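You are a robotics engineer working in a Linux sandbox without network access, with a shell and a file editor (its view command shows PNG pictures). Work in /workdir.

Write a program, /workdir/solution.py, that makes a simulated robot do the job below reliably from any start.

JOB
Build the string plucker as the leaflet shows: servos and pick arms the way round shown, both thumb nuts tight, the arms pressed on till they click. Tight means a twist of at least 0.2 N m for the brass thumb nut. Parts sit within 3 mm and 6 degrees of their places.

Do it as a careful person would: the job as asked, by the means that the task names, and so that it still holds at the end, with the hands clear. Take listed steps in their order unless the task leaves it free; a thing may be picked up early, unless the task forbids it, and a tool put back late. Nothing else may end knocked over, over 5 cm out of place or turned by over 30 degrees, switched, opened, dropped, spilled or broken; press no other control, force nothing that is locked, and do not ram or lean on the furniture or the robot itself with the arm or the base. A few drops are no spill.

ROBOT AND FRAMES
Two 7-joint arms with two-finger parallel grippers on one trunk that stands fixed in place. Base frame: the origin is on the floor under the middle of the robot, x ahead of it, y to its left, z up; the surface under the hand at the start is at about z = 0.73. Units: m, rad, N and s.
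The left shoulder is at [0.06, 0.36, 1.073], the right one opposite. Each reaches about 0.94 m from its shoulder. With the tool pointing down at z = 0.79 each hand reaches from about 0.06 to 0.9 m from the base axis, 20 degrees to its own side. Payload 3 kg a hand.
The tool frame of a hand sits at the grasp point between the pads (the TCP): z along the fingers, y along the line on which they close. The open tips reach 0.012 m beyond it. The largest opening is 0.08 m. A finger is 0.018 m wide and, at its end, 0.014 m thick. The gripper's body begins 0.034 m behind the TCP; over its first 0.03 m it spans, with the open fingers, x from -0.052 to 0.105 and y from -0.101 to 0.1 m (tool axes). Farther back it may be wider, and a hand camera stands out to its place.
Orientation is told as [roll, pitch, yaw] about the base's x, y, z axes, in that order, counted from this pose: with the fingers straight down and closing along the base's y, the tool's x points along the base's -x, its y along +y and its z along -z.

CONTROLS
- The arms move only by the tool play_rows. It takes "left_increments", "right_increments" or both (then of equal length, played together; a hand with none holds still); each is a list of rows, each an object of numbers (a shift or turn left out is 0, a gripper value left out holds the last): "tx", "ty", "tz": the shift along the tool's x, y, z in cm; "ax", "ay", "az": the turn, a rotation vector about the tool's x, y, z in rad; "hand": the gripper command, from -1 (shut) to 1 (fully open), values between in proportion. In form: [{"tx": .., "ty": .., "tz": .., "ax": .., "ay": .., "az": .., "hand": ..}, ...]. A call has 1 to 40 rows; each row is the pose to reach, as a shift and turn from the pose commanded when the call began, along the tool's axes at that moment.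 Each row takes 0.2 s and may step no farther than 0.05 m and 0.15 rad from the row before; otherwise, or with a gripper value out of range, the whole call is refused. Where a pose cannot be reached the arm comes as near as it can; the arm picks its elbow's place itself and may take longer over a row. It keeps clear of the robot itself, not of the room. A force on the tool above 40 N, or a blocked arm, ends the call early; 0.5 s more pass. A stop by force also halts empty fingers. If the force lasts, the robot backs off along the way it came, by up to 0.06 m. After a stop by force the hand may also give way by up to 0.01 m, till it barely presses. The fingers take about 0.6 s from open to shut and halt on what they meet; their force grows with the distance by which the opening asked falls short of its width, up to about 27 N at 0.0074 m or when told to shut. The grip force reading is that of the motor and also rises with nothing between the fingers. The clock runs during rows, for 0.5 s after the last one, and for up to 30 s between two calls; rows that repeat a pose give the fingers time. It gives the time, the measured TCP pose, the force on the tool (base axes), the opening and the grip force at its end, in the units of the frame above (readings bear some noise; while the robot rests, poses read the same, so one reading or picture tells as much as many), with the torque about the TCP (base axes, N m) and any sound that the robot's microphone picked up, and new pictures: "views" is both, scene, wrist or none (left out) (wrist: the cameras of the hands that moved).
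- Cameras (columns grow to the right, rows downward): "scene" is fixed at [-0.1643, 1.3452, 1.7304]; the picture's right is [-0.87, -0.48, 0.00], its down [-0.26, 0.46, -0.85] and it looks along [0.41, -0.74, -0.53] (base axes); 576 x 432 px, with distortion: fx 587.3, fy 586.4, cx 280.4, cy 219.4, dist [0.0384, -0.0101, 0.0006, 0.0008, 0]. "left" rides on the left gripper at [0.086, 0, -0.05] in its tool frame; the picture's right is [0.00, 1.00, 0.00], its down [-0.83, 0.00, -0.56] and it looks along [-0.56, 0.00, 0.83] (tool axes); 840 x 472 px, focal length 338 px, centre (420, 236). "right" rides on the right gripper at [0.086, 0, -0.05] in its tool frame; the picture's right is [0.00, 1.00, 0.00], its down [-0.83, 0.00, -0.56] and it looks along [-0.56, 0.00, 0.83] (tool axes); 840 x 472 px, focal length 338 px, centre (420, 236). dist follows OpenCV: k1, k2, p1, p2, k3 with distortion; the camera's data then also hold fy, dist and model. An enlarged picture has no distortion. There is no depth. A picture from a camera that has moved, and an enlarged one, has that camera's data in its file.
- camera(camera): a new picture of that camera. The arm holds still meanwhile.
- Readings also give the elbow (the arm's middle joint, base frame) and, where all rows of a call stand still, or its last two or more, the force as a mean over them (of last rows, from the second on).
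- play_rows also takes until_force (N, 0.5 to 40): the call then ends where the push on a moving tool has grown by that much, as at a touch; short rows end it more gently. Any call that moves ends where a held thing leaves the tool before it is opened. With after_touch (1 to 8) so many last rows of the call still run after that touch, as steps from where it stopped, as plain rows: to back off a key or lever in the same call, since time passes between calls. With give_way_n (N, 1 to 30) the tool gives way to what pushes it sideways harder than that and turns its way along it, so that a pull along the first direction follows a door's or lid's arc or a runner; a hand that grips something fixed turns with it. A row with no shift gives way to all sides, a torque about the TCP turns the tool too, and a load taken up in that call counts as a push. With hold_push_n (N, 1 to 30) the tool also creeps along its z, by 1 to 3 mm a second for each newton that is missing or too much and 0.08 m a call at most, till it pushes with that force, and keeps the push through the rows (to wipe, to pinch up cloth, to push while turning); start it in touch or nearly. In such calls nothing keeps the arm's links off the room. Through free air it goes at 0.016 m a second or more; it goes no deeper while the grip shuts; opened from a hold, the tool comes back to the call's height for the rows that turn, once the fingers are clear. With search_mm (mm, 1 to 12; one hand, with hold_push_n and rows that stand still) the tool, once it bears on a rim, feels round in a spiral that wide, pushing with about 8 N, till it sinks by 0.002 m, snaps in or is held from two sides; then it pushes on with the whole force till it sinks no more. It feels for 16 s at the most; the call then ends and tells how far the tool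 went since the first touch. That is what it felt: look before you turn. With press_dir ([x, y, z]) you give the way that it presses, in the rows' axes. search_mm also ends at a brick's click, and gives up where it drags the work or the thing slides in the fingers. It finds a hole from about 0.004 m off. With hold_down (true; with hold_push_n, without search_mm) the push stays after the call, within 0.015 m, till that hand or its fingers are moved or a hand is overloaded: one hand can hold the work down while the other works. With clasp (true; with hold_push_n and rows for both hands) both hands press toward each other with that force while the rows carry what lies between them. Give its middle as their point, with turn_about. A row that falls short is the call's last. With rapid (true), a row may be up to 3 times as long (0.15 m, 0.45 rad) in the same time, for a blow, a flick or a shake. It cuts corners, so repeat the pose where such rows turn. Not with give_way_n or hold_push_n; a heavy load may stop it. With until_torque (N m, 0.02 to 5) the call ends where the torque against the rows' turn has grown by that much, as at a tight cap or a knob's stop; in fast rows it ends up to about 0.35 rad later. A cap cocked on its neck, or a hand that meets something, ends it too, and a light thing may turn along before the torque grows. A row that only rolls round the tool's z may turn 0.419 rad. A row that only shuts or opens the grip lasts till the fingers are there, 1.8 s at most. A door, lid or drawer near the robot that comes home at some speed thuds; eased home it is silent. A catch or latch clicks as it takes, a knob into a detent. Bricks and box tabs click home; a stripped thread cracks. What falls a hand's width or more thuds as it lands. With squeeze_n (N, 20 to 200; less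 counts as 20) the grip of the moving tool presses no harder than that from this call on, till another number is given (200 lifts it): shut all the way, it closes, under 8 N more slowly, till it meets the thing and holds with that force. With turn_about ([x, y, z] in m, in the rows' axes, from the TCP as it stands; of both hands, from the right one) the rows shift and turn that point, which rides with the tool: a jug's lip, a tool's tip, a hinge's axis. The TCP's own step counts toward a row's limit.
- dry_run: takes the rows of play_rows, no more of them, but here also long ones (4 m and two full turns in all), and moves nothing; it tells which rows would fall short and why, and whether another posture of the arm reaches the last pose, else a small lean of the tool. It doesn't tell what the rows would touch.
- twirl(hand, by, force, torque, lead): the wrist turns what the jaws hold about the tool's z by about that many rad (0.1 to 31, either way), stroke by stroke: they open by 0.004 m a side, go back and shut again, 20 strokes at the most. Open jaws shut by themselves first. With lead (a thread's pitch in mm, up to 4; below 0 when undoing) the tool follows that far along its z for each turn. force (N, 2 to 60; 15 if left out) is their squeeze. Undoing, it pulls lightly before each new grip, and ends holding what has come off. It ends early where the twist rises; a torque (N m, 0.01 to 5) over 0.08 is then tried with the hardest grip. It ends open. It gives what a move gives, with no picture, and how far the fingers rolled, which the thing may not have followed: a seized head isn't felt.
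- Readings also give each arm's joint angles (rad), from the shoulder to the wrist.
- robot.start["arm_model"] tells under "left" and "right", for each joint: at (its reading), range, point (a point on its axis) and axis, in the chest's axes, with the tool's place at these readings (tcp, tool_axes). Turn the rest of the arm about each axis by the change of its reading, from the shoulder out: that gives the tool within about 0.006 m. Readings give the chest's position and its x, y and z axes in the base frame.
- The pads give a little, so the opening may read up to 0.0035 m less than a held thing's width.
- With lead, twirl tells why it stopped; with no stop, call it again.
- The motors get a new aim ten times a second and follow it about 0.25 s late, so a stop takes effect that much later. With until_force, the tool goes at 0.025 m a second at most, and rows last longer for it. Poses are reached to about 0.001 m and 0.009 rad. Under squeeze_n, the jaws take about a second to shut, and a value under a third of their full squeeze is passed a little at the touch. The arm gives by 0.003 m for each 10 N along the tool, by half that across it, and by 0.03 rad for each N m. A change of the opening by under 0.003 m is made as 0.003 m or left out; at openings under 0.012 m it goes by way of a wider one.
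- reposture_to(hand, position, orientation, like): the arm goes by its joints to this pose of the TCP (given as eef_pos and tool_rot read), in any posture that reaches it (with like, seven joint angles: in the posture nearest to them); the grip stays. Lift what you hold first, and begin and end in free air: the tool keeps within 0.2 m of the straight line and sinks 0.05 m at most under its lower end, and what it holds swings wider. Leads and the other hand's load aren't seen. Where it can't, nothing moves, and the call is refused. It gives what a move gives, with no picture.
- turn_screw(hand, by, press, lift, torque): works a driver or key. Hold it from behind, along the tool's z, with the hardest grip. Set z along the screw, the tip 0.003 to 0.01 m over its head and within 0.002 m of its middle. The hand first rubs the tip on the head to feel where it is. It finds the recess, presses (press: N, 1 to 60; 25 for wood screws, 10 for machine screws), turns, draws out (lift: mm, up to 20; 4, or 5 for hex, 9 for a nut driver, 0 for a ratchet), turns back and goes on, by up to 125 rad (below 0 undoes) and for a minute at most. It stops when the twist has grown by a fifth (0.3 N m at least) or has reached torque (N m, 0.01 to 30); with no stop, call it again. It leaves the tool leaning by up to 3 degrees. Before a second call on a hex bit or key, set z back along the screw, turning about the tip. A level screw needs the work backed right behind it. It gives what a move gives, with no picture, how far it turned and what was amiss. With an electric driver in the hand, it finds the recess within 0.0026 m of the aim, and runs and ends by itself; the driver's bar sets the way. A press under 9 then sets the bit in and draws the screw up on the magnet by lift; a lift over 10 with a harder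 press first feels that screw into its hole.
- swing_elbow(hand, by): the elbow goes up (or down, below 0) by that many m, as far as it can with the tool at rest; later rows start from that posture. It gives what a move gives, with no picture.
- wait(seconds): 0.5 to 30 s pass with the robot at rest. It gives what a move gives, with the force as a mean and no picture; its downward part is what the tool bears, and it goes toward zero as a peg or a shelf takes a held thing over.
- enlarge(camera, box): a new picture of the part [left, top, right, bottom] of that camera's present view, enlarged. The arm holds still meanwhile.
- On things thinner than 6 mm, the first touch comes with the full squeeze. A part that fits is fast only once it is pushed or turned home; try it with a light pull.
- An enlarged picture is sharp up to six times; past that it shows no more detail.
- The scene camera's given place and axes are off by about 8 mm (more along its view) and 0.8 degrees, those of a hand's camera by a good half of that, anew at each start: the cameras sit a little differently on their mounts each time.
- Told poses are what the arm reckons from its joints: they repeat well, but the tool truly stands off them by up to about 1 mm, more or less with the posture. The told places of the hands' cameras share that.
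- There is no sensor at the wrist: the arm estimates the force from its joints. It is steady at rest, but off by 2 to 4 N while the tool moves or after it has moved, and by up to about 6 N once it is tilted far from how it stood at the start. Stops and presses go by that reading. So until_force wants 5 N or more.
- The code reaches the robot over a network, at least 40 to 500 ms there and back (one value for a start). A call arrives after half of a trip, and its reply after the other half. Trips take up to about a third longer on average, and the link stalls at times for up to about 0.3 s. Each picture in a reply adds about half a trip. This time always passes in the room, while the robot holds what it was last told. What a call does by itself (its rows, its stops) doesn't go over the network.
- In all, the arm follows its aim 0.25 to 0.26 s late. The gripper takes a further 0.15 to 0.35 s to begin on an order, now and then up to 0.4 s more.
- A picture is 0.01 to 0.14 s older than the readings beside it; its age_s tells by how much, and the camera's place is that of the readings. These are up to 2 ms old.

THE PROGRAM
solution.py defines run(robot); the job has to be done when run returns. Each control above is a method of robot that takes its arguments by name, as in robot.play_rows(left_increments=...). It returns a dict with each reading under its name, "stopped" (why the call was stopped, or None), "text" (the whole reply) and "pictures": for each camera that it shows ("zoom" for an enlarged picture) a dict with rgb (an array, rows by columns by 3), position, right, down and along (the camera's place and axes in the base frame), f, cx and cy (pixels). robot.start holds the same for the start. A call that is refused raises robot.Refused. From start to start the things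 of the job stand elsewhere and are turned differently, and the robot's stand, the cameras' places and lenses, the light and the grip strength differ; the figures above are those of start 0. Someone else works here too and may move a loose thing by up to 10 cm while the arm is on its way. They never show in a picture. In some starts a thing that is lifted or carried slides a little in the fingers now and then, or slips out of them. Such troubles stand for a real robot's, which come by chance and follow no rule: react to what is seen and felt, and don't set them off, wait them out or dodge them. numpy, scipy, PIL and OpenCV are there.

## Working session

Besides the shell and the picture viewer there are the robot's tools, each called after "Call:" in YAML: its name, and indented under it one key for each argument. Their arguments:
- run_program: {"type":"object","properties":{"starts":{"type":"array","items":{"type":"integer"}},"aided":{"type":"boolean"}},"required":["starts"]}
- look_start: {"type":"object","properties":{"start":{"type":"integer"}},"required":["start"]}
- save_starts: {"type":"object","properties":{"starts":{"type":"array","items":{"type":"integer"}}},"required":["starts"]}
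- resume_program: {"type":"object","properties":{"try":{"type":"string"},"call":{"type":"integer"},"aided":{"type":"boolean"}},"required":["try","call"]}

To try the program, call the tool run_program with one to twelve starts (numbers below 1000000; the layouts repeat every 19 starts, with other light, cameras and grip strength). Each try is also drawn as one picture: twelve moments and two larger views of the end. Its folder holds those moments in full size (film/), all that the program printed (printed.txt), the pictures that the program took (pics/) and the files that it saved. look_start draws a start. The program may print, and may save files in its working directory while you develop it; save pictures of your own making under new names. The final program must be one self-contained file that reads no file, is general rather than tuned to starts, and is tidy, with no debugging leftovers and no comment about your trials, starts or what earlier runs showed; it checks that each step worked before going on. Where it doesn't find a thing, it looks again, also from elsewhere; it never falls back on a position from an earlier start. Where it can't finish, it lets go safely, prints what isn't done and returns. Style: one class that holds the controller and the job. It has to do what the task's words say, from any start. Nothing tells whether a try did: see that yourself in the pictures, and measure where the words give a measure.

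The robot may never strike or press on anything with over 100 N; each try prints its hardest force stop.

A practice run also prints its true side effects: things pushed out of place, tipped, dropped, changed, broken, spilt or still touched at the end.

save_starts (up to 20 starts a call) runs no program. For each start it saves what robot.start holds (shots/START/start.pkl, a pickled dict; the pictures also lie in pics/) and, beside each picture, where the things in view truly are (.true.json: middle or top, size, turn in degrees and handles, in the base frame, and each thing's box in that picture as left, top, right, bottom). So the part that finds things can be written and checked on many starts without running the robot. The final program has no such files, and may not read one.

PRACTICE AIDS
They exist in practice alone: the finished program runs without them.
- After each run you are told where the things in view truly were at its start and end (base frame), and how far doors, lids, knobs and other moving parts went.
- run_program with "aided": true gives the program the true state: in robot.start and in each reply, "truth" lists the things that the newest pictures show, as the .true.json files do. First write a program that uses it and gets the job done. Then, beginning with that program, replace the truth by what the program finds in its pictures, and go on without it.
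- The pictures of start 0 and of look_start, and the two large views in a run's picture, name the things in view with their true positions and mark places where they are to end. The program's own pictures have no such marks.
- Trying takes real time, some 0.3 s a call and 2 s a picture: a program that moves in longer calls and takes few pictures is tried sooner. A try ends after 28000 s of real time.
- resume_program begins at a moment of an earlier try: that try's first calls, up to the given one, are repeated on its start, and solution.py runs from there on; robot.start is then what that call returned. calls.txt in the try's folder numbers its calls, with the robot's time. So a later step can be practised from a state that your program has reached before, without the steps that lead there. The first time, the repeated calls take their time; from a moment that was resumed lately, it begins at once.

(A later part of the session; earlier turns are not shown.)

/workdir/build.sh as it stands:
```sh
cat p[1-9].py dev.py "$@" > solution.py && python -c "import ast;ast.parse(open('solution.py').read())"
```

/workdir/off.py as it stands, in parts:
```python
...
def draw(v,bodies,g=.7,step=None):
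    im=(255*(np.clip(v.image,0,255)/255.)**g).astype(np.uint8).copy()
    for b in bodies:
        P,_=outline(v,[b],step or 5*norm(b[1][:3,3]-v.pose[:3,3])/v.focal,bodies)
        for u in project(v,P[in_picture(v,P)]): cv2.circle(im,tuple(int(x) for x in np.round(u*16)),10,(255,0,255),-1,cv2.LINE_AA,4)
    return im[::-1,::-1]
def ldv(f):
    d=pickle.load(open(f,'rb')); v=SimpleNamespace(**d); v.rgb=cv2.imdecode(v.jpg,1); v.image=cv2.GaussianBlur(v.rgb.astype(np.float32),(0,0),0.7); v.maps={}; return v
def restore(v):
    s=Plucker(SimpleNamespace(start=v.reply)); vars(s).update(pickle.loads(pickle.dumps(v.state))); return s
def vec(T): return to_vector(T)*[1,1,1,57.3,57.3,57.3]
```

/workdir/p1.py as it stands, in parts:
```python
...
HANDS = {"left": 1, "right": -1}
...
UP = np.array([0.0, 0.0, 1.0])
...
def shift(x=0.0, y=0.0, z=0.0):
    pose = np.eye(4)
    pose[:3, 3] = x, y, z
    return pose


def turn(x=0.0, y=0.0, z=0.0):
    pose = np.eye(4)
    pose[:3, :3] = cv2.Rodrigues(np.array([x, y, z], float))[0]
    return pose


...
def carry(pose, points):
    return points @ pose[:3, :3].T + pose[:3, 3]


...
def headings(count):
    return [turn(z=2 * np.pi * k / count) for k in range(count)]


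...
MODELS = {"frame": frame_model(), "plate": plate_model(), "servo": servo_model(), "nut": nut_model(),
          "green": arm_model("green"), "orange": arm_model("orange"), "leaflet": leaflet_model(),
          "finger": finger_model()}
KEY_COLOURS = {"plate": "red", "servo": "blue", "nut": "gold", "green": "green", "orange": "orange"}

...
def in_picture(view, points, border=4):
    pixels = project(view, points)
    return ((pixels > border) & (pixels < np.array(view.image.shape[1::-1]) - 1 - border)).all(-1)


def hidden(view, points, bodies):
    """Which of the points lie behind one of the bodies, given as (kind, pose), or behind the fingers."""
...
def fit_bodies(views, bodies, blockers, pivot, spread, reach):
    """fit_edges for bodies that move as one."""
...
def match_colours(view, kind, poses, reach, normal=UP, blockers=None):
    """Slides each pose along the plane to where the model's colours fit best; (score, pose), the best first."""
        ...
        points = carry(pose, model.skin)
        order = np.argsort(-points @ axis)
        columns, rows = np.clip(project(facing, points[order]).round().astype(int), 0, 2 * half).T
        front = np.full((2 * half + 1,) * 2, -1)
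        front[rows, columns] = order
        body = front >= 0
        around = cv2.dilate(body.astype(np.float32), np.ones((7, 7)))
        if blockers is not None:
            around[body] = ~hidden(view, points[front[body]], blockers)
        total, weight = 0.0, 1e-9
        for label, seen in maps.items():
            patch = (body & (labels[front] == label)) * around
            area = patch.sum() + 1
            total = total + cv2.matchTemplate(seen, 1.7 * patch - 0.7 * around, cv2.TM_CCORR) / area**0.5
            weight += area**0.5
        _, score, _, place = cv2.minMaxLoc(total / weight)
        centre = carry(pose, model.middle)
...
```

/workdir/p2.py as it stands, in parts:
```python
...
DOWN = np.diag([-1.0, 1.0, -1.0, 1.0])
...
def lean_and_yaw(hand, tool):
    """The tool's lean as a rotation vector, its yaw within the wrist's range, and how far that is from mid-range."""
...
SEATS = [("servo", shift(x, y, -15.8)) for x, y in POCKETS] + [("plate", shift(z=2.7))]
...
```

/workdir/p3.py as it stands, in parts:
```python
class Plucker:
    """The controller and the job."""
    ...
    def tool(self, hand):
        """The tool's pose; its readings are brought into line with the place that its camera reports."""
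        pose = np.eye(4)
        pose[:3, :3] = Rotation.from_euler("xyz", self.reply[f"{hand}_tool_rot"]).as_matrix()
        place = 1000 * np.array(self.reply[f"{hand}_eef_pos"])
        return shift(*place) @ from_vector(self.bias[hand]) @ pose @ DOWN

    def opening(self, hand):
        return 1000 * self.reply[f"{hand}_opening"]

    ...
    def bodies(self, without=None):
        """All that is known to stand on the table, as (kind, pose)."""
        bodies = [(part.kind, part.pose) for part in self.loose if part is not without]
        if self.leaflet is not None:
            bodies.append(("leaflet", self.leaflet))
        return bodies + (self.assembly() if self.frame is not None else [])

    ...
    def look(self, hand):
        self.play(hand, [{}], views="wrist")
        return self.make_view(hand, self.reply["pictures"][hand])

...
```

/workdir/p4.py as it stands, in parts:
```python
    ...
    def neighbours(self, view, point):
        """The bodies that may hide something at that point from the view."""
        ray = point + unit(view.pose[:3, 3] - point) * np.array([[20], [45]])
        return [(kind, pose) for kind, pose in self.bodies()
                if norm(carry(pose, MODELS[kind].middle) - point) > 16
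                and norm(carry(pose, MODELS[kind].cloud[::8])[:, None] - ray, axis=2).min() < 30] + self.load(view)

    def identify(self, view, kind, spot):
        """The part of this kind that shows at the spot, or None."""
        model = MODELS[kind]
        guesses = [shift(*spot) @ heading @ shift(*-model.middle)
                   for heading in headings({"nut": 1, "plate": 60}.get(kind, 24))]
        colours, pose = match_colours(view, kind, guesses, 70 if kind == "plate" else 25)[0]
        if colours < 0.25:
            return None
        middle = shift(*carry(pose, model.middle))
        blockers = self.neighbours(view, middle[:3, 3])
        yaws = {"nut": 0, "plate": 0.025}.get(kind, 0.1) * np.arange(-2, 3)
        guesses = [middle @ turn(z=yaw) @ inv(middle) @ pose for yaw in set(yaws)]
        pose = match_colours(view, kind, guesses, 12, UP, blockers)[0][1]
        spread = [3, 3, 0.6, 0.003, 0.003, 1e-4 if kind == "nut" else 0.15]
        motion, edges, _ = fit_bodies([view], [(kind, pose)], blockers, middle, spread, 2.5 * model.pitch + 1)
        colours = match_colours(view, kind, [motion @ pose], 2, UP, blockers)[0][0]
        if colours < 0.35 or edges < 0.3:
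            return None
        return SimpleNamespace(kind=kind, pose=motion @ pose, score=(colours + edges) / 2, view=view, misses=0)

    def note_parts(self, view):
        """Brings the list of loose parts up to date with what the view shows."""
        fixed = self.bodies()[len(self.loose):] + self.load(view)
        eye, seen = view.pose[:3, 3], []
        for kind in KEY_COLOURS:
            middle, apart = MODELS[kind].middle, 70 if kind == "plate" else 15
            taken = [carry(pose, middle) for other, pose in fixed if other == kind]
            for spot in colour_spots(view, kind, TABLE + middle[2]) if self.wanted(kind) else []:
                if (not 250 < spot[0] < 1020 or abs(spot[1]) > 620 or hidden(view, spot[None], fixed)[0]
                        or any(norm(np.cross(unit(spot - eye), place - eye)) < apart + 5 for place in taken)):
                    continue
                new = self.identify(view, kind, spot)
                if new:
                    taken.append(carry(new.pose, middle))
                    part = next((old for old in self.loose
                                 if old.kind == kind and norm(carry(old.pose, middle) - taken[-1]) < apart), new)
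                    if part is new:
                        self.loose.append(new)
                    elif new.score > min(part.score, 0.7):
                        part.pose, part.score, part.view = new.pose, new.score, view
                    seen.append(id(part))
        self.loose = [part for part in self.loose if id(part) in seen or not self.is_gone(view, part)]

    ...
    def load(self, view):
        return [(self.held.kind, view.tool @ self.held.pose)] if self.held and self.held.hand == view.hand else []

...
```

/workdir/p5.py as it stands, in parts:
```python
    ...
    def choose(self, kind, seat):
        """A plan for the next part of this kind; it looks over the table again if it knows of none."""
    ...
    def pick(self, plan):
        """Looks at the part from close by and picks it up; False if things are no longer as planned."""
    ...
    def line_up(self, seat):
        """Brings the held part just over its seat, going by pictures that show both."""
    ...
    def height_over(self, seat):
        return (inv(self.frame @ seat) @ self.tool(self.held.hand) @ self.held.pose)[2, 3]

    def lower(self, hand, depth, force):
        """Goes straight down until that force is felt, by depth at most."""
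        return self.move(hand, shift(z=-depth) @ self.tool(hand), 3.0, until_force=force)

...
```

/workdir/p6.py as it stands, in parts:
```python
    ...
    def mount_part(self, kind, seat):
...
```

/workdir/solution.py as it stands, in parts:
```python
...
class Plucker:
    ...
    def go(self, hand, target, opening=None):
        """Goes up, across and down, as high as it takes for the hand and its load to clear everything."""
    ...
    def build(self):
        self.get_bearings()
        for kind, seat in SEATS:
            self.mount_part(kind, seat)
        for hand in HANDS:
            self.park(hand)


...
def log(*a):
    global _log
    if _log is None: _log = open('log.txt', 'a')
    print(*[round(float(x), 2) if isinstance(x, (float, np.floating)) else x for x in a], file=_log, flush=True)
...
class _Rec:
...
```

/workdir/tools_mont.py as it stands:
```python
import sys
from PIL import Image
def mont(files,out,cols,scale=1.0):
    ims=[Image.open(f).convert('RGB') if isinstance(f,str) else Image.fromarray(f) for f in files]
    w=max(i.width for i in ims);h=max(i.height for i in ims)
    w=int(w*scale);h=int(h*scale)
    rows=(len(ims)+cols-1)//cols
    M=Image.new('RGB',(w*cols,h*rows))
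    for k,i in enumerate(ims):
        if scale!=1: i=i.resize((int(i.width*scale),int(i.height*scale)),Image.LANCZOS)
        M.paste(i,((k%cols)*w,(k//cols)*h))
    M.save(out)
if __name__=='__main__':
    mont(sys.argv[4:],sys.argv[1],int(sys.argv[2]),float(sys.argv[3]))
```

```bash
cd /workdir && grep -v -E '^(left_|right_|chest|time)' runs/010_start0/log.txt | cut -c1-260 | sed -n 1,140p; tail -n 5 runs/010_start0/calls.txt | cut -c1-300; ls runs/010_start0 | head -80
```

```text
  #18 frame [0.59, 0.85] [-2.04  2.87  0.52 -0.18  0.33  0.15]
  #23 frame [0.93, 0.93] [-0.24 -3.31 -1.09 -0.02  0.12  0.14]
bearings cpu 16.62 [644.25 118.3  754.89  -0.01   0.07 -82.85] [833.68 107.85 730.35   0.44  -0.2    0.27] [array([ 1.91,  2.54,  0.99, -0.2 ,  0.27, -0.41]), array([ 0.79, -2.01, -2.39, -0.26, -0.04, -0.  ])] p(773,124,-89)0.91 s(439,143,69)0.80 s(513,398,41)
#23 t=57 0 s(513,398,41)0.77 left cost 1.19 w 32 tilt 0 False cpu 18.03
  #29 pick True s(510,396,41)0.90 z 729.29 [ 0.44  0.   -0.33  0.22  0.05 -0.3 ]
  #31 load [0.99, 0.99, 0.99] [ 0.61  0.08 -0.49  0.38  0.4  -0.25] op 31.2
  #31 frame [0.98, 0.98] [-0.12  0.27  0.22  0.07 -0.08  0.03]
   #34 enlarge None {'1.79 times; it has an f, cx and cy of its own': ''}
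  #34 load [1.0, 1.0, 1.0] [ 0.66  0.08 -0.51  0.37  0.61 -0.17] op 31.2
  #34 frame [0.93, 0.93] [-0.25 -0.03 -0.13 -0.02  0.01  0.04]
  #37 lined [ 0.21  0.   17.28 -0.07 -0.23  0.06]
   #38 play_rows stopped in row 9 (left hand): the force on the tool changed by as much as was asked; the commanded pose now li {}
  servo at -0.12
  #41 frame [0.95, 0.95] [ 0.21  0.05 -0.04  0.03  0.04 -0.06]
  check 0.98 [ 0.02 -1.   -1.09  0.43  0.44 -0.72]
#41 t=98 1 s(676,440,127)0.88 left cost 1.04 w 32 tilt 0 False cpu 20.53
  #48 pick True s(675,440,126)0.90 z 729.39 [-0.01  0.   -0.05 -0.05 -0.09  0.09]
  #50 load [0.96, 0.96, 0.96] [ 0.31 -0.08 -0.72 -0.25  0.38 -0.65] op 31.2
  #50 frame [0.85, 0.85] [ 0.36 -0.12  0.32 -0.15  0.06 -0.02]
   #53 enlarge None {'1.80 times; it has an f, cx and cy of its own': ''}
  #53 load [0.98, 0.98, 0.98] [ 0.43 -0.05 -0.77 -0.26  0.53 -0.53] op 31.2
  #53 frame [0.99, 0.99] [-0.05 -0.23 -0.47  0.11 -0.11 -0.09]
  #58 lined [ 0.31  0.16 17.28 -0.11 -0.16  0.1 ]
   #59 play_rows stopped in row 9 (left hand): the force on the tool changed by as much as was asked; the commanded pose now li {}
  servo at 0.18
  #62 frame [0.87, 0.88] [-0.    0.17  0.35 -0.14  0.12  0.12]
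  check 0.9 [ 0.34  0.77 -0.64 -0.23 -0.55 -0.89]
#62 t=134 2 s(598,350,82)0.81 left cost 1.33 w 32 tilt 0 False cpu 22.95
  #68 pick True s(598,350,82)0.92 z 730.09 [ 0.29 -0.    0.05 -0.09  0.2   0.1 ]
  #70 load [0.94, 0.95, 0.94] [-0.39  0.04 -0.09  0.13  0.97  0.16] op 31.2
  #70 frame [0.94, 0.94] [-0.39 -0.12 -0.16  0.12 -0.03 -0.04]
   #73 enlarge None {'1.79 times; it has an f, cx and cy of its own': ''}
  #73 load [1.0, 1.0, 1.0] [-0.13  0.04 -0.24  0.14  0.95  0.04] op 31.2
  #73 frame [0.94, 0.94] [ 0.   -0.08  0.39 -0.05 -0.05  0.04]
  #78 lined [-0.05 -0.38 17.13 -0.09 -0.26 -0.2 ]
  servo at -0.17
  #82 frame [0.94, 0.94] [ 0.19 -0.04 -0.32 -0.04 -0.02  0.05]
  check 0.98 [-0.41 -0.52 -0.94  0.38  0.43 -0.84]
#82 t=170 3 s(517,178,0)0.74 left cost 1.33 w 32 tilt 0 False cpu 25.39
  #88 pick True s(514,176,0)0.89 z 729.49 [-0.47 -0.    0.53 -0.01 -0.23  0.24]
  #90 load [0.98, 0.98, 0.98] [-0.83  0.01  0.24  0.08  0.52  0.08] op 31.2
  #90 frame [0.89, 0.89] [-0.2   0.6  -0.02  0.06  0.14 -0.04]
   #93 enlarge None {'1.79 times; it has an f, cx and cy of its own': ''}
  #93 load [1.0, 1.0, 1.0] [-0.42  0.06  0.08  0.18 -0.08  0.03] op 31.2
  #93 frame [0.93, 0.93] [ 0.09  0.31  0.3   0.12  0.   -0.05]
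  #98 lined [-0.2  -0.23 17.56  0.27  0.12 -0.31]
   #99 play_rows stopped in row 4 (left hand): the force on the tool changed by as much as was asked; the commanded pose now li {}
  servo at 14.56
   #100 play_rows stopped in row 4 (left hand): it sank and bears again, or is held from two sides; the commanded pose is now th {'the left tool went since the first touch': [-0.0036, 0.0001, 0.0001]}
  felt -0.34
  #103 frame [0.86, 0.85] [-0.32 -2.04 -0.49 -0.22 -0.07  0.68]
  check 0.96 [-0.62 -0.91 -1.09  0.65  0.46 -0.85]
#103 t=209 4 s(436,141,69)0.80 left cost 1.12 w 32 tilt 0 False cpu 27.69
  #109 pick True s(438,142,69)0.90 z 729.22 [-0.44  0.    0.29 -0.15 -0.16  0.26]
  #111 load [0.98, 0.98, 0.98] [-0.37 -0.07 -0.38 -0.5   0.76  0.2 ] op 31.2
  #111 frame [0.91, 0.91] [-0.24 -0.23  0.23 -0.04  0.05 -0.02]
   #114 enlarge None {'1.80 times; it has an f, cx and cy of its own': ''}
  #114 load [1.0, 1.0, 1.0] [-0.18 -0.05 -0.45 -0.43  0.44  0.21] op 31.2
  #114 frame [0.96, 0.96] [ 0.49  0.04 -0.03 -0.27  0.24 -0.29]
  #119 lined [-0.42  0.84 17.89  0.2   0.01  0.44]
   #120 play_rows stopped in row 10 (left hand): the force on the tool changed by as much as was asked; the commanded pose now l {}
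  servo at -0.11
  #123 frame [0.9, 0.9] [-0.07 -0.11  0.03  0.29 -0.23  0.29]
  check 0.96 [-0.07 -0.59 -0.99  0.34  0.43 -0.4 ]
#123 t=247 5 s(780,306,40)0.70 left cost 1.32 w 32 tilt 0 False cpu 30.05
  #125 pick False s(781,306,-139)0.87 z 729.86 False
#125 t=254 5 s(781,306,-139)0.87 left cost 1.36 w 32 tilt 0 False cpu 30.59
  #131 pick True s(781,306,-139)0.88 z 729.78 [ 0.29  0.   -0.16 -0.12 -0.02 -0.05]
  #133 load [0.95, 0.95, 0.95] [ 0.22  0.   -0.31 -0.22  0.56 -0.26] op 31.2
  #133 frame [0.82, 0.81] [ 0.54 -0.    0.16  0.03  0.06  0.04]
   #136 enlarge None {'1.80 times; it has an f, cx and cy of its own': ''}
  #136 load [0.99, 0.99, 0.99] [ 0.33 -0.04 -0.37 -0.38  0.73 -0.4 ] op 31.2
  #136 frame [0.88, 0.88] [-0.26  0.71 -0.46  0.12 -0.06 -0.18]
  #141 lined [ 0.34 -0.27 16.93 -0.27  0.11 -0.13]
   #142 play_rows stopped in row 9 (left hand): the force on the tool changed by as much as was asked; the commanded pose now li {}
  servo at 0.03
  #145 frame [0.82, 0.82] [-0.23 -0.61  0.23 -0.08  0.01  0.14]
  check 0.88 [ 0.27 -0.08 -0.01 -0.17 -0.31 -0.56]
#145 t=284 6 p(773,123,90)0.71 left cost 5.59 w 8 tilt 0 False cpu 33.58
  #153 pick True p(773,123,90)0.80 z 730.77 [-0.49  0.    0.18 -0.2   0.11  0.35]
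  #155 load [0.76, 0.76, 0.77] [-1.07  0.03 -0.11 -0.29  0.14  0.02] op 7.4
  #155 frame [0.9, 0.9] [-0.3   0.08  0.33 -0.11 -0.07  0.  ]
  #157 load [0.76, 0.76, 0.76] [-1.05  0.03 -0.12 -0.31  0.15 -0.01] op 7.4
  #157 frame [0.95, 0.95] [ 0.03 -0.1   0.05 -0.06  0.04 -0.03]
  #162 lined [ 0.23 -0.26 20.9   0.01  0.12 -0.14]
   #163 play_rows stopped in row 7 (left hand): the force on the tool changed by as much as was asked; the commanded pose now li {}
  plate at 13.56
   #164 play_rows stopped in row 4 (left hand): it sank and bears again, or is held from two sides; the commanded pose is now th {'the left tool went since the first touch': [-0.0004, -0.0019, -0.0057]}
  felt 8.63
  #168 frame [0.61, 0.61] [ 0.68 -0.23 -0.16  0.24  0.12 -0.06]
  check 0.29 [-0.64 -1.02 -2.1  -3.72  2.47 -2.13]
#168 t=330 7 n(506,82,0)0.95 left cost 1.1 w 26 tilt 0 False cpu 37.55
  #176 pick True n(506,81,0)0.97 z 730.2 [-0.12  0.   -0.98 -0.19 -0.    0.  ]
  #178 load [0.96, 0.96, 0.96] [ 0.18 -0.02 -0.93 -0.26 -1.21  0.  ] op 25.2
  #178 frame [0.61, 0.61] [-0.3   0.37 -0.39 -0.27 -0.27 -0.06]
   #181 enlarge None {'1.80 times; it has an f, cx and cy of its own': ''}
  #181 load [0.98, 0.98, 0.98] [ 0.28 -0.02 -1.01 -0.27 -0.92  0.  ] op 25.2
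  #181 frame [0.61, 0.61] [-0.05  0.13 -0.07  0.09  0.06  0.18]
  #186 lined [ 0.57  0.87 17.36  0.22 -0.12 -0.31]
   #187 play_rows stopped in row 3 (left hand): the force on the tool changed by as much as was asked; the commanded pose now li {}
  nut at 17.36
   #189 twirl None {'fingers rolled': 6.004, 'strokes': 4}
  twirl 19.55 [627.79 228.03 797.46   0.08   0.85 -66.71] 393.2 2, 0.007]
fingers rolled: 6.004
strokes: 4
   #191 twirl None {'fingers rolled': 18.675, 'strokes': 7}
  twirl 25.99 [624.34 228.1  803.9    1.15  -1.06 122.5 ] 458.4 , 0.007]
fingers rolled: 18.675
strokes: 7
   #193 twirl None {'fingers rolled': 15.708, 'strokes': 6}
  twirl 27.17 [622.97 228.67 805.09   0.85  -1.33 122.08] 520.7 0.007]
fingers rolled: 15.708
strokes: 6
   #195 twirl None {'fingers rolled': 15.708, 'strokes': 6}
  twirl 28.06 [622.54 229.42 805.99   0.73  -0.75 121.61] 583.3 2, 0.007]
fingers rolled: 15.708
strokes: 6
   #197 twirl None {'fingers rolled': 15.708, 'strokes': 6}
  twirl 28.23 [620.65 230.23 806.17   0.48  -0.96 120.78] 645.9 .002, 0.007]
fingers rolled: 15.708
strokes: 6
  #201 frame [0.4, 0.42] [-0.  0.  0.  0. -0.  0.]
  check 0.15 [ 0.64 -0.15 -3.01  1.33  1.94  1.41]
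#201 t=651 8 n(668,-273,0)0.88 right cost 1.09 w 26 tilt 0 False cpu 40.67
   #202 play_rows None {'left hand out of reach, approached as far as the arm can': 'row 7 (row 7: joint 2, 7 at its end (1 is at the shoulder); short by 0.017 m and 0.122 rad)'}
!! #202 pick the left hand was held up: out of reach []
Traceback (most recent call last):
  File "solution.py", line 1165, in run
    try: Plucker(_Rec(robot)).build()
         ~~~~~~~~~~~~~~~~~~~~~~~~~~^^
  File "solution.py", line 1104, in build
    self.mount_part(kind, seat)
    ~~~~~~~~~~~~~~~^^^^^^^^^^^^
  File "solution.py", line 1091, in mount_part
    if not self.pick(plan):
           ~~~~~~~~~^^^^^^
  File "solution.py", line 1153, in g
    try: r = f(s, *a, **k)
             ~^^^^^^^^^^^^
  File "solution.py", line 942, in pick
198 646.9 s play_rows
199 648.5 s play_rows
200 650.1 s play_rows
201 651.0 s play_rows
202 654.8 s play_rows
calls.txt
film
film.png
log.txt
pics
printed.txt
solution.py
v003.pkl
v005.pkl
v007.pkl
v010.pkl
v012.pkl
v014.pkl
v016.pkl
v018.pkl
v021.pkl
v023.pkl
v025.pkl
v031.pkl
v034.pkl
v041.pkl
v043.pkl
v050.pkl
v053.pkl
v062.pkl
v064.pkl
v070.pkl
v073.pkl
v082.pkl
v084.pkl
v090.pkl
v093.pkl
v103.pkl
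v105.pkl
v111.pkl
v114.pkl
v123.pkl
v125.pkl
v127.pkl
v133.pkl
v136.pkl
v145.pkl
v147.pkl
v155.pkl
v157.pkl
v165.pkl
v168.pkl
v170.pkl
v178.pkl
v181.pkl
v188.pkl
v190.pkl
v192.pkl
v194.pkl
v196.pkl
v198.pkl
v201.pkl
```

View /workdir/start0/pics/000_scene.png

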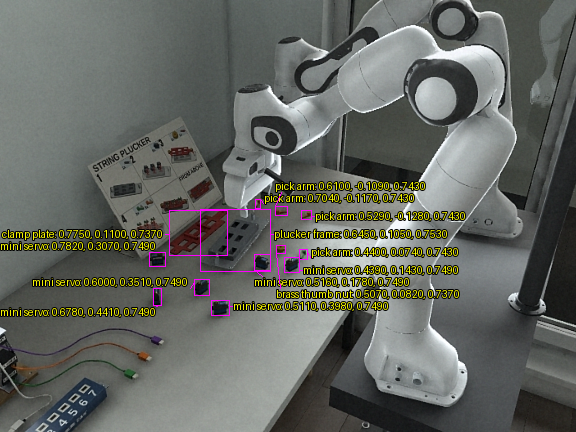

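```bash
cd /workdir && export OPENBLAS_NUM_THREADS=1 && cat > t9.py <<'E'
from off import *
ims=[]
for n in (125,127,147,155,165,168):
    v=ldv(f'runs/010_start0/v{n:03d}.pkl'); s=restore(v)
    ims.append(draw(v,[b for b in s.bodies()+s.load(v) if b[0]=='plate']))
    print(n,[(vec(p.pose),round(p.score,2)) for p in s.loose if p.kind=='plate'])
mont(ims,2,'v/a.png') if False else None
import inspect; print(inspect.getsource(mont))
cv2.imwrite('v/a.png',np.vstack([np.hstack(ims[i:i+2]) for i in (0,2,4)])[:,:,::-1])
E
python t9.py
```

```text
125 [(array([773.1 , 124.63, 730.61,   0.02,   0.05, -89.93]), np.float64(0.81))]
127 [(array([773.72, 123.45, 730.51,   0.05,  -0.02,  90.17]), np.float64(0.71))]
147 [(array([773.74, 123.27, 730.45,   0.08,  -0.01,  90.16]), np.float64(0.71))]
155 []
165 []
168 [(array([643.03, 117.51, 766.73,   1.29,   1.63, -82.73]), 1.0)]
def mont(files,out,cols,scale=1.0):
    ims=[Image.open(f).convert('RGB') if isinstance(f,str) else Image.fromarray(f) for f in files]
    w=max(i.width for i in ims);h=max(i.height for i in ims)
    w=int(w*scale);h=int(h*scale)
    rows=(len(ims)+cols-1)//cols
    M=Image.new('RGB',(w*cols,h*rows))
    for k,i in enumerate(ims):
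        if scale!=1: i=i.resize((int(i.width*scale),int(i.height*scale)),Image.LANCZOS)
        M.paste(i,((k%cols)*w,(k//cols)*h))
    M.save(out)
```

View /workdir/v/a.png

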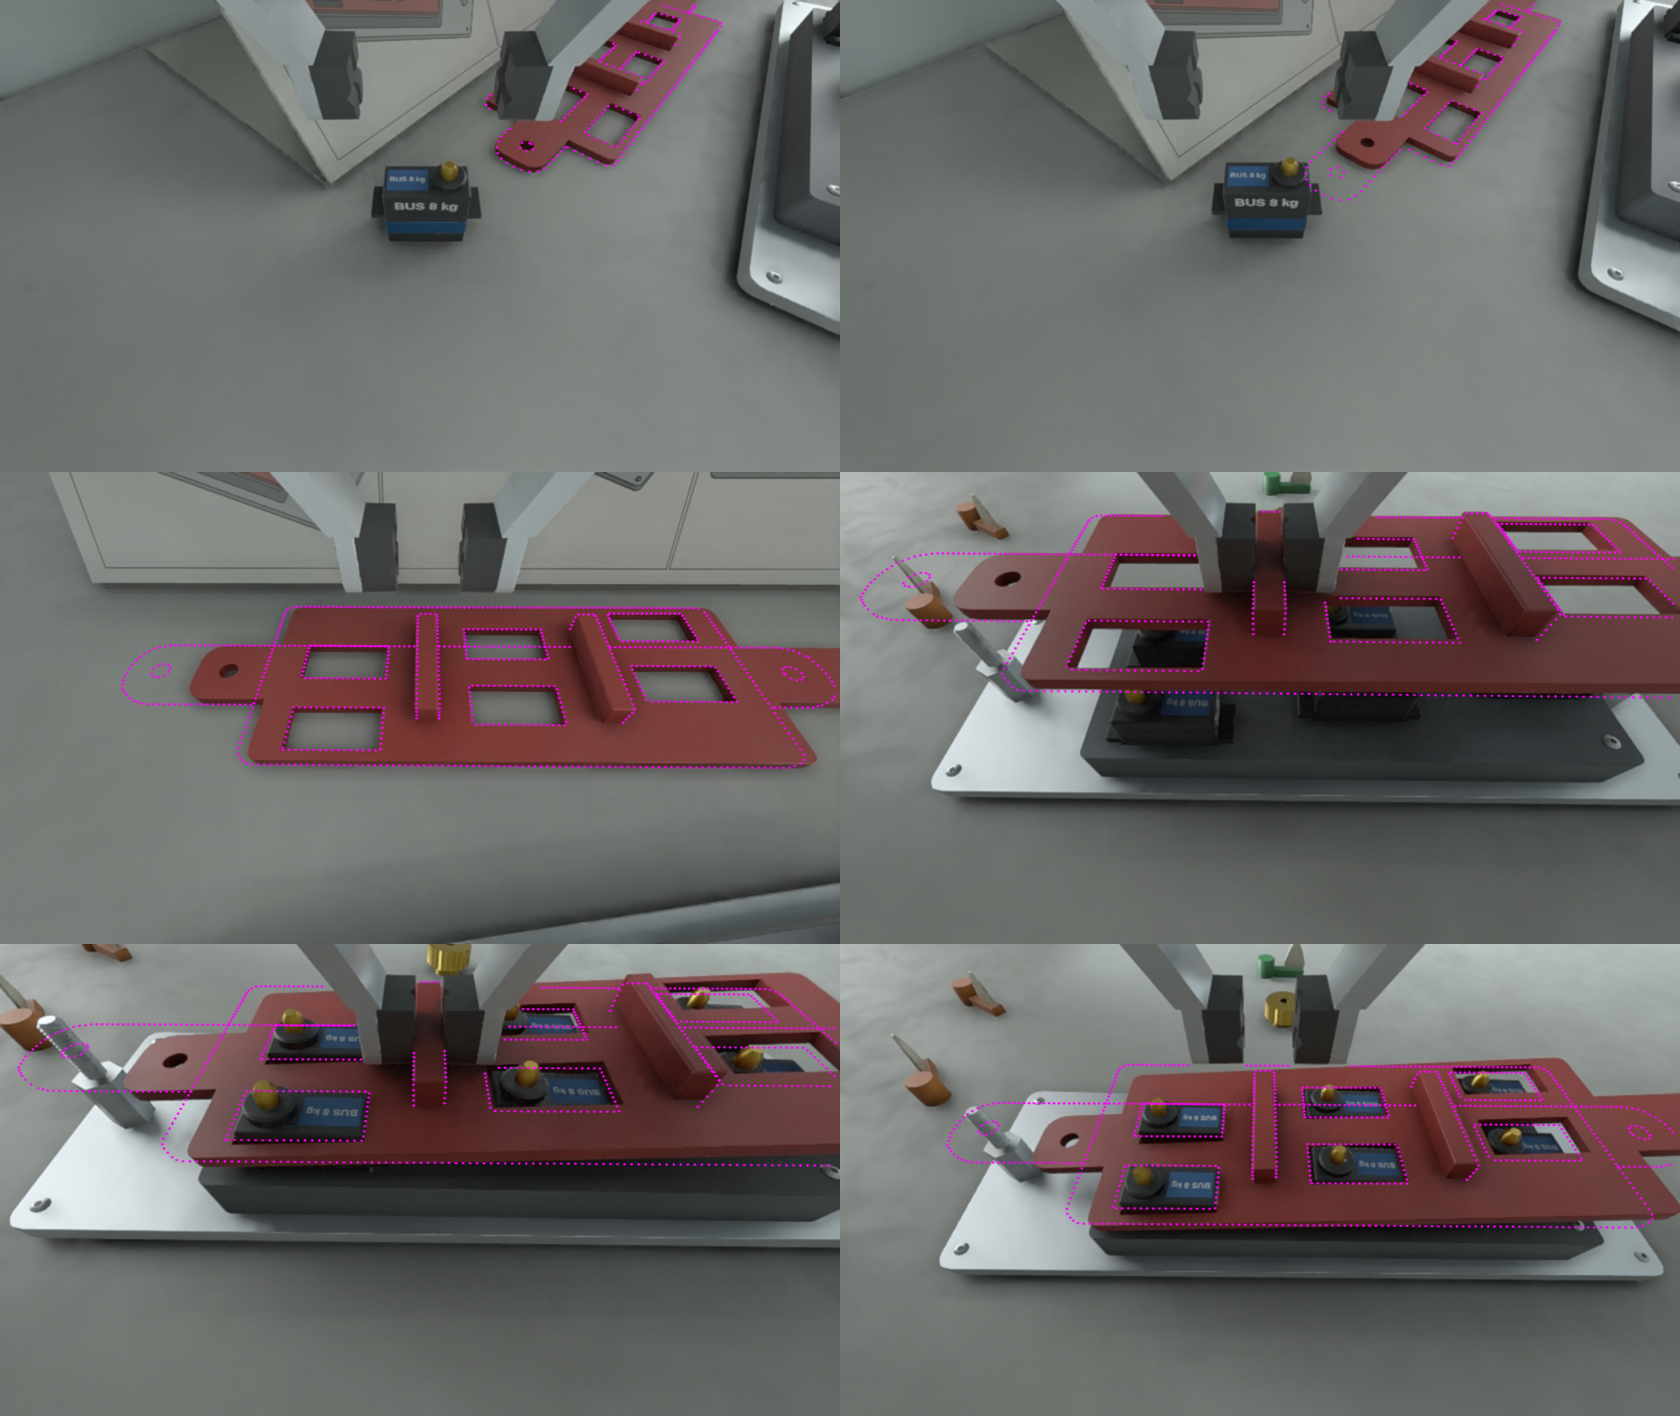

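```bash
cd /workdir && export OPENBLAS_NUM_THREADS=1 && cat > t9.py <<'E'
from off import *
st=pickle.load(open('shots/0/start.pkl','rb'))
for h in HANDS:
    m=st['arm_model'][h]
    print(h, m if h=='left' else '')
for n in (25,31,43,50,64,84,105,125,127,147,155,170,178,188,190,192,198,201):
    v=ldv(f'runs/010_start0/v{n:03d}.pkl'); s=restore(v)
    print(n,vec(v.tool@DOWN),np.array(v.reply['left_joint angles']),round(lean_and_yaw('left',v.tool)[2],2))
E
python t9.py
```

```text
left {'at': [0.06946, -0.35832, 0.08221, 2.59757, 0.0384, 0.90268, 0.12305], 'range': [[-2.86234, 2.86234], [-1.72788, 1.72788], [-2.86234, 2.86234], [0.10472, 3.03687], [-2.86234, 2.86234], [-0.57596, 3.12414], [-3.64774, 2.07694]], 'point': [[0.06, 0.36, 0.0], [0.06, 0.36, 0.0], [-0.0505, 0.3677, 0.2959], [0.0258, 0.3556, 0.3248], [0.3751, 0.3092, 0.1512], [0.3751, 0.3092, 0.1512], [0.4623, 0.2983, 0.0441]], 'axis': [[0.0, 0.0, -1.0], [0.0694, 0.9976, 0.0], [0.3498, -0.0243, -0.9365], [0.1458, 0.9889, 0.0288], [-0.7783, 0.0967, 0.6204], [0.1222, 0.9925, -0.0013], [0.0013, 0.0012, 1.0]], 'slides': [False, False, False, False, False, False, False], 'tcp': [0.4621, 0.2981, -0.0559], 'tool_axes': [[-1.0, -0.0005, 0.0013], [-0.0005, 1.0, -0.0012], [-0.0013, -0.0012, -1.0]]}
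right 
25 [514.11 398.57 802.36  -0.16   0.4  -48.18] [-0.25  0.31  0.14  2.52 -0.14  0.33 -0.83] -0.14
31 [ 640.42  184.55  817.54    0.19   -0.54 -173.32] [-0.25  0.65  0.55  1.97 -0.53  0.66 -2.39] -1.95
43 [ 676.62  440.54  802.74   -0.3    -0.04 -143.18] [-0.52  0.68  0.4   1.9  -0.41  0.65 -2.36] -1.84
50 [658.96 120.69 818.79  -0.19   0.2    6.64] [0.37 0.64 0.01 1.83 0.   0.67 0.49] 1.28
64 [599.03 350.62 803.15   0.01  -0.3   -7.98] [-0.01  0.45  0.02  2.25 -0.02  0.44 -0.11] 0.66
84 [517.36 178.04 802.23   0.27  -0.19 -90.54] [ 0.02  0.39  0.31  2.4  -0.32  0.38 -0.97] -0.41
105 [436.91 141.8  802.12   0.08  -0.1  -20.55] [ 0.37  0.27  0.13  2.59 -0.13  0.28  0.26] 0.95
125 [781.6  306.01 802.62  -0.14   0.2  -49.31] [-0.05  0.9   0.16  1.41 -0.17  0.85 -0.7 ] -0.0
127 [781.12 306.53 801.52  -0.12   0.19 -49.3 ] [-0.05  0.9   0.16  1.41 -0.17  0.84 -0.7 ] -0.0
147 [774.12 156.49 788.01  -0.    -0.14   0.2 ] [ 0.25  0.98  0.03  1.29 -0.04  0.87  0.3 ] 1.07
155 [ 647.66   85.69  807.89   -0.5     0.27 -171.91] [-0.1   0.79  0.59  1.77 -0.6   0.77 -2.2 ] -1.78
170 [507.1   82.74 788.82   0.15   0.12   0.  ] [ 0.5   0.47  0.05  2.28 -0.06  0.4   0.59] 1.34
178 [628.08 228.51 807.44   0.05   0.59 -82.39] [-0.07  0.56  0.29  2.07 -0.29  0.56 -1.01] -0.42
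188 [628.99 228.83 795.56   0.38   0.88 -82.53] [-0.06  0.58  0.27  2.06 -0.31  0.55 -1.  ] -0.42
190 [627.64 228.1  797.2    0.09   0.87 -66.69] [-0.02  0.57  0.24  2.06 -0.26  0.55 -0.76] -0.15
192 [624.37 228.07 804.19   1.14  -1.09 122.49] [-0.53  0.73  0.76  2.03 -0.81  0.72 -3.39] -3.12
198 [620.54 230.41 806.13   0.36  -0.88 120.82] [-0.55  0.72  0.77  2.05 -0.81  0.7  -3.41] 3.13
201 [619.94 230.42 840.74   0.37  -0.87 120.8 ] [-0.6   0.65  0.84  2.08 -0.75  0.74 -3.45] 3.13
```

```bash
cd /workdir && export OPENBLAS_NUM_THREADS=1 && python - <<'E'
import re
s=open('p1.py').read()
s=s.replace("around[body] = ~hidden(view, points[front[body]], blockers)","around[body] = in_picture(view, points[front[body]], 0) & ~hidden(view, points[front[body]], blockers)")
open('p1.py','w').write(s)
s=open('p4.py').read()
a=s.index("    def identify(");b=s.index("    def note_parts(")
s=s[:a]+'''    def refine(self, view, kind, pose):
        """The part as it lies on the table near this pose, with a score from 0 to 1 for how well it fits."""
        model = MODELS[kind]
        middle = shift(*carry(pose, model.middle))
        blockers = self.neighbours(view, middle[:3, 3])
        yaws = {"nut": 0, "plate": 0.025}.get(kind, 0.1) * np.arange(-2, 3)
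        guesses = [middle @ turn(z=yaw) @ inv(middle) @ pose for yaw in set(yaws)]
        pose = match_colours(view, kind, guesses, 12, UP, blockers)[0][1]
        spread = [3, 3, 0.6, 0.003, 0.003, 1e-4 if kind == "nut" else 0.15]
        motion, edges, _ = fit_bodies([view], [(kind, pose)], blockers, middle, spread, 2.5 * model.pitch + 1)
        colours = match_colours(view, kind, [motion @ pose], 2, UP, blockers)[0][0]
        score = (colours + edges) / 2 if colours > 0.35 and edges > 0.3 else 0.0
        return SimpleNamespace(kind=kind, pose=motion @ pose, score=score, view=view, misses=0)

    def identify(self, view, kind, spot):
        """The part of this kind that shows at the spot, tried both ways round, or None."""
        guesses = [shift(*spot) @ heading @ shift(*-MODELS[kind].middle)
                   for heading in headings({"nut": 1, "plate": 60}.get(kind, 24))]
        poses = [pose for score, pose in match_colours(view, kind, guesses, 70 if kind == "plate" else 25)
                 if score > 0.25]
        poses = poses[:1] + [pose for pose in poses if pose[:3, 0] @ poses[0][:3, 0] < -0.8][:1]
        parts = [self.refine(view, kind, pose) for pose in poses]
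        return max((part for part in parts if part.score), key=lambda part: part.score, default=None)

'''+s[b:]
open('p4.py','w').write(s)
E
cat > t9.py <<'E'
from off import *
_r=Plucker.refine
def r(s,v,k,p):
    o=_r(s,v,k,p); print('   ',k,vec(o.pose)[[0,1,5]],round(o.score,2),end='\n' if s.c%2 or k=='nut' else ''); s.c+=1; return o
Plucker.refine=r
_i=Plucker.identify
def i(s,*a):
    s.c=0; o=_i(s,*a)
    if s.c==1: print()
    return o
Plucker.identify=i
for n in (25,43,125,127,147):
    v=ldv(f'runs/010_start0/v{n:03d}.pkl'); s=restore(v); print(n); t=time.time()
    s.note_parts(v); print(time.time()-t)
E
python t9.py
```

```text
25
    servo [676.98 440.43 127.1 ] 0.88    servo [676.44 440.45 -52.7 ] 0.62
    servo [510.19 396.91  41.61] 0.9    servo [ 508.05  395.85 -138.31] 0.51
    servo [598.78 350.97  83.43] 0.77    servo [598.01 346.16 -96.78] 0.46
    servo [437.41 142.49  69.86] 0.75    servo [ 437.48  143.19 -110.01] 0.66
    servo [512.37 170.77 112.6 ] 0.55    servo [509.24 170.33 -81.7 ] 0.61
0.7902469635009766
43
    servo [780.99 306.74  40.98] 0.88    servo [ 780.98  306.7  -138.96] 0.88
    servo [675.61 440.08 126.92] 0.9    servo [684.01 429.19 -53.59] 0.0
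    servo [598.25 350.39  82.34] 0.81    servo [598.24 350.3  -97.37] 0.56
0.6323683261871338
125
    plate [773.72 123.45  90.17] 0.71    plate [777.8   83.63 -87.02] 0.0
    servo [ 781.19  306.67 -139.3 ] 0.87    servo [783.46 309.1   40.59] 0.52
0.6084887981414795
127
    plate [773.74 123.27  90.16] 0.71    plate [774.06  83.35 -89.63] 0.0
    servo [ 781.19  306.38 -139.32] 0.88    servo [783.98 308.79  40.92] 0.0
0.6767809391021729
147
    plate [773.46 123.69  90.02] 0.8    plate [773.42 123.72 -89.91] 0.86
0.451113224029541
```

```bash
cd /workdir && export OPENBLAS_NUM_THREADS=1 && python - <<'E'
s=open('p4.py').read()
a=s.index("        poses = [pose for score, pose in match_colours(view, kind, guesses, 70");b=s.index("    def note_parts(")
s=s[:a]+'''        colours, pose = match_colours(view, kind, guesses, 70 if kind == "plate" else 25)[0]
        if colours < 0.25:
            return None
        parts = [self.refine(view, kind, pose)]
        if kind != "nut":
            parts.append(self.refine(view, kind, parts[0].pose @ shift(24 * (kind in ARMS)) @ turn(z=np.pi)))
        return max((part for part in parts if part.score), key=lambda part: part.score, default=None)

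'''+s[b:]
open('p4.py','w').write(s)
s=open('p1.py').read()
s=s.replace('KEY_COLOURS = {','ARMS = ("green", "orange")\nKEY_COLOURS = {')
open('p1.py','w').write(s)
E
python t9.py
cat > resume.py <<'E'
"""usage: python resume.py runs/NNN_startX/vNNN.pkl snippet.py  -> solution.py that restores the state and runs go(s)"""
import sys,pickle,base64,subprocess
d=pickle.load(open(sys.argv[1],'rb'))
blob=base64.b64encode(pickle.dumps(d['state'])).decode()
open('_extra.py','w').write(open(sys.argv[2]).read()+f'''
import base64 as _b64
def run(robot):
    r=_Rec(robot); r.n={d['n']}
    s=Plucker(r); vars(s).update(_pk.loads(_b64.b64decode("{blob}")))
    try: go(s)
    except Exception: log(_tb.format_exc()); print('CRASH')
''')
subprocess.run('sh build.sh _extra.py',shell=True)
E
```

```text
25
    servo [676.98 440.43 127.1 ] 0.88    servo [676.79 440.44 -52.77] 0.62
    servo [510.19 396.91  41.61] 0.9    servo [ 498.92  387.17 -137.93] 0.4
    servo [598.78 350.97  83.43] 0.77    servo [598.97 350.91 -96.92] 0.0
    servo [437.41 142.49  69.86] 0.75    servo [ 437.44  142.44 -110.  ] 0.67
    servo [512.37 170.77 112.6 ] 0.55    servo [512.47 171.73 -59.3 ] 0.54
0.8740406036376953
43
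    servo [780.99 306.74  40.98] 0.88    servo [ 780.99  306.65 -139.01] 0.88
    servo [675.61 440.08 126.92] 0.9    servo [684.7  428.33 -53.56] 0.4
    servo [598.25 350.39  82.34] 0.81    servo [598.09 350.28 -97.94] 0.57
0.8276190757751465
125
    plate [773.72 123.45  90.17] 0.71    plate [773.69 124.08 -89.79] 0.88
    servo [ 781.19  306.67 -139.3 ] 0.87    servo [781.2  306.6   40.67] 0.0
0.5070905685424805
127
    plate [773.74 123.27  90.16] 0.71    plate [773.68 123.5  -89.87] 0.0
    servo [ 781.19  306.38 -139.32] 0.88    servo [781.24 306.27  40.87] 0.0
0.575319766998291
147
    plate [773.46 123.69  90.02] 0.8    plate [773.4  123.73 -89.91] 0.88
0.5180516242980957
```

```bash
cd /workdir && export OPENBLAS_NUM_THREADS=1 && python - <<'E'
s=open('p4.py').read()
s=s.replace("if norm(carry(pose, MODELS[kind].middle) - point) > 16\n","if norm(carry(pose, MODELS[kind].middle) - point) > APART.get(kind, 16)\n")
s=s.replace('MODELS[kind].middle, 70 if kind == "plate" else 15','MODELS[kind].middle, APART.get(kind, 16)')
open('p4.py','w').write(s)
s=open('p1.py').read()
s=s.replace('KEY_COLOURS = {','APART = {"plate": 70}\nKEY_COLOURS = {')
open('p1.py','w').write(s)
E
python t9.py | grep plate
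cat > s1.py <<'E'
def go(s):
    for p in s.loose:
        if p.kind=='plate': p.pose=p.pose@turn(z=np.pi)
    s.built=SEATS[:6]; s.loose=[p for p in s.loose if p.kind!='servo']
    s.mount_part(*SEATS[6])
    kind,seat=SEATS[7]
    plan=s.choose(kind,seat); s.pick(plan); s.line_up(plan.seat); hand=plan.hand; seat=plan.seat
    s.lower(hand, s.height_over(seat) + 3, 6)
    log('  nut at', s.height_over(seat))
    s.look(hand)
    for k in range(3):
        s.reply = s.robot.twirl(hand=hand, by=6 if k == 0 else 25, force=15, torque=0.3, lead=1)
        log('  twirl', s.height_over(seat), vec(s.tool(hand) @ DOWN), s.reply['time_s'], s.reply['text'][:400], s.reply[hand+'_wrist_force'], s.opening(hand))
        s.look(hand)
        if s.reply['stopped']: break
E
python resume.py runs/010_start0/v145.pkl s1.py
```

```text
    plate [773.72 123.45  90.17] 0.71    plate [773.69 124.08 -89.79] 0.88
    plate [773.74 123.27  90.16] 0.71    plate [773.71 123.73 -89.81] 0.89
    plate [773.46 123.69  90.02] 0.8    plate [773.4  123.71 -89.9 ] 0.91
```

Call:
resume_program:
  try: "010_start0"
  call: 145

```text
start 0: the program ran to its end; ended at 516 s after 47 calls; force stops 0; side effects: none; picture: runs/011_start0/film.png
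truly, at the start (base frame, m): plucker frame middle [0.645, 0.105, 0.753], turned -83.0 degrees; clamp plate middle [0.775, 0.11, 0.737], turned -90.0 degrees; mini servo middle [0.516, 0.178, 0.749], turned -1.0 degrees; mini servo middle [0.511, 0.398, 0.749], turned 42.0 degrees; mini servo middle [0.439, 0.143, 0.749], turned 69.0 degrees; mini servo middle [0.782, 0.307, 0.749], turned -139.0 degrees; mini servo middle [0.6, 0.351, 0.749], turned 83.0 degrees; mini servo middle [0.678, 0.441, 0.749], turned 127.0 degrees; pick arm middle [0.529, -0.128, 0.743], turned 66.0 degrees; pick arm middle [0.704, -0.117, 0.743], turned 108.0 degrees; pick arm middle [0.61, -0.109, 0.743], turned -137.0 degrees; pick arm middle [0.795, -0.077, 0.743], turned 65.0 degrees; pick arm middle [0.44, 0.074, 0.743], turned 98.0 degrees; pick arm middle [0.781, -0.21, 0.743], turned -73.0 degrees; brass thumb nut middle [0.507, 0.082, 0.737], turned 149.0 degrees; brass thumb nut middle [0.67, -0.273, 0.737], turned -21.0 degrees
truly, at the end (base frame, m): plucker frame middle [0.641, 0.105, 0.753], turned -81.0 degrees; clamp plate middle [0.644, 0.106, 0.765], turned -81.0 degrees; mini servo middle [0.606, 0.181, 0.758], turned -81.0 degrees; mini servo middle [0.637, 0.186, 0.758], turned -82.0 degrees; mini servo middle [0.627, 0.117, 0.758], turned -81.0 degrees; mini servo middle [0.647, 0.053, 0.758], turned -81.0 degrees; mini servo middle [0.678, 0.058, 0.758], turned -81.0 degrees; mini servo middle [0.658, 0.122, 0.758], turned -81.0 degrees; pick arm middle [0.529, -0.128, 0.743], turned 66.0 degrees; pick arm middle [0.704, -0.117, 0.743], turned 108.0 degrees; pick arm middle [0.61, -0.109, 0.743], turned -137.0 degrees; pick arm middle [0.44, 0.074, 0.743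], turned 98.0 degrees; pick arm middle [0.781, -0.21, 0.743], turned -73.0 degrees; brass thumb nut middle [0.626, 0.23, 0.769], turned -65.0 degrees; brass thumb nut middle [0.67, -0.273, 0.737], turned -21.0 degrees; plucker leaflet middle [0.926, 0.11, 0.863], turned -90.0 degrees
```

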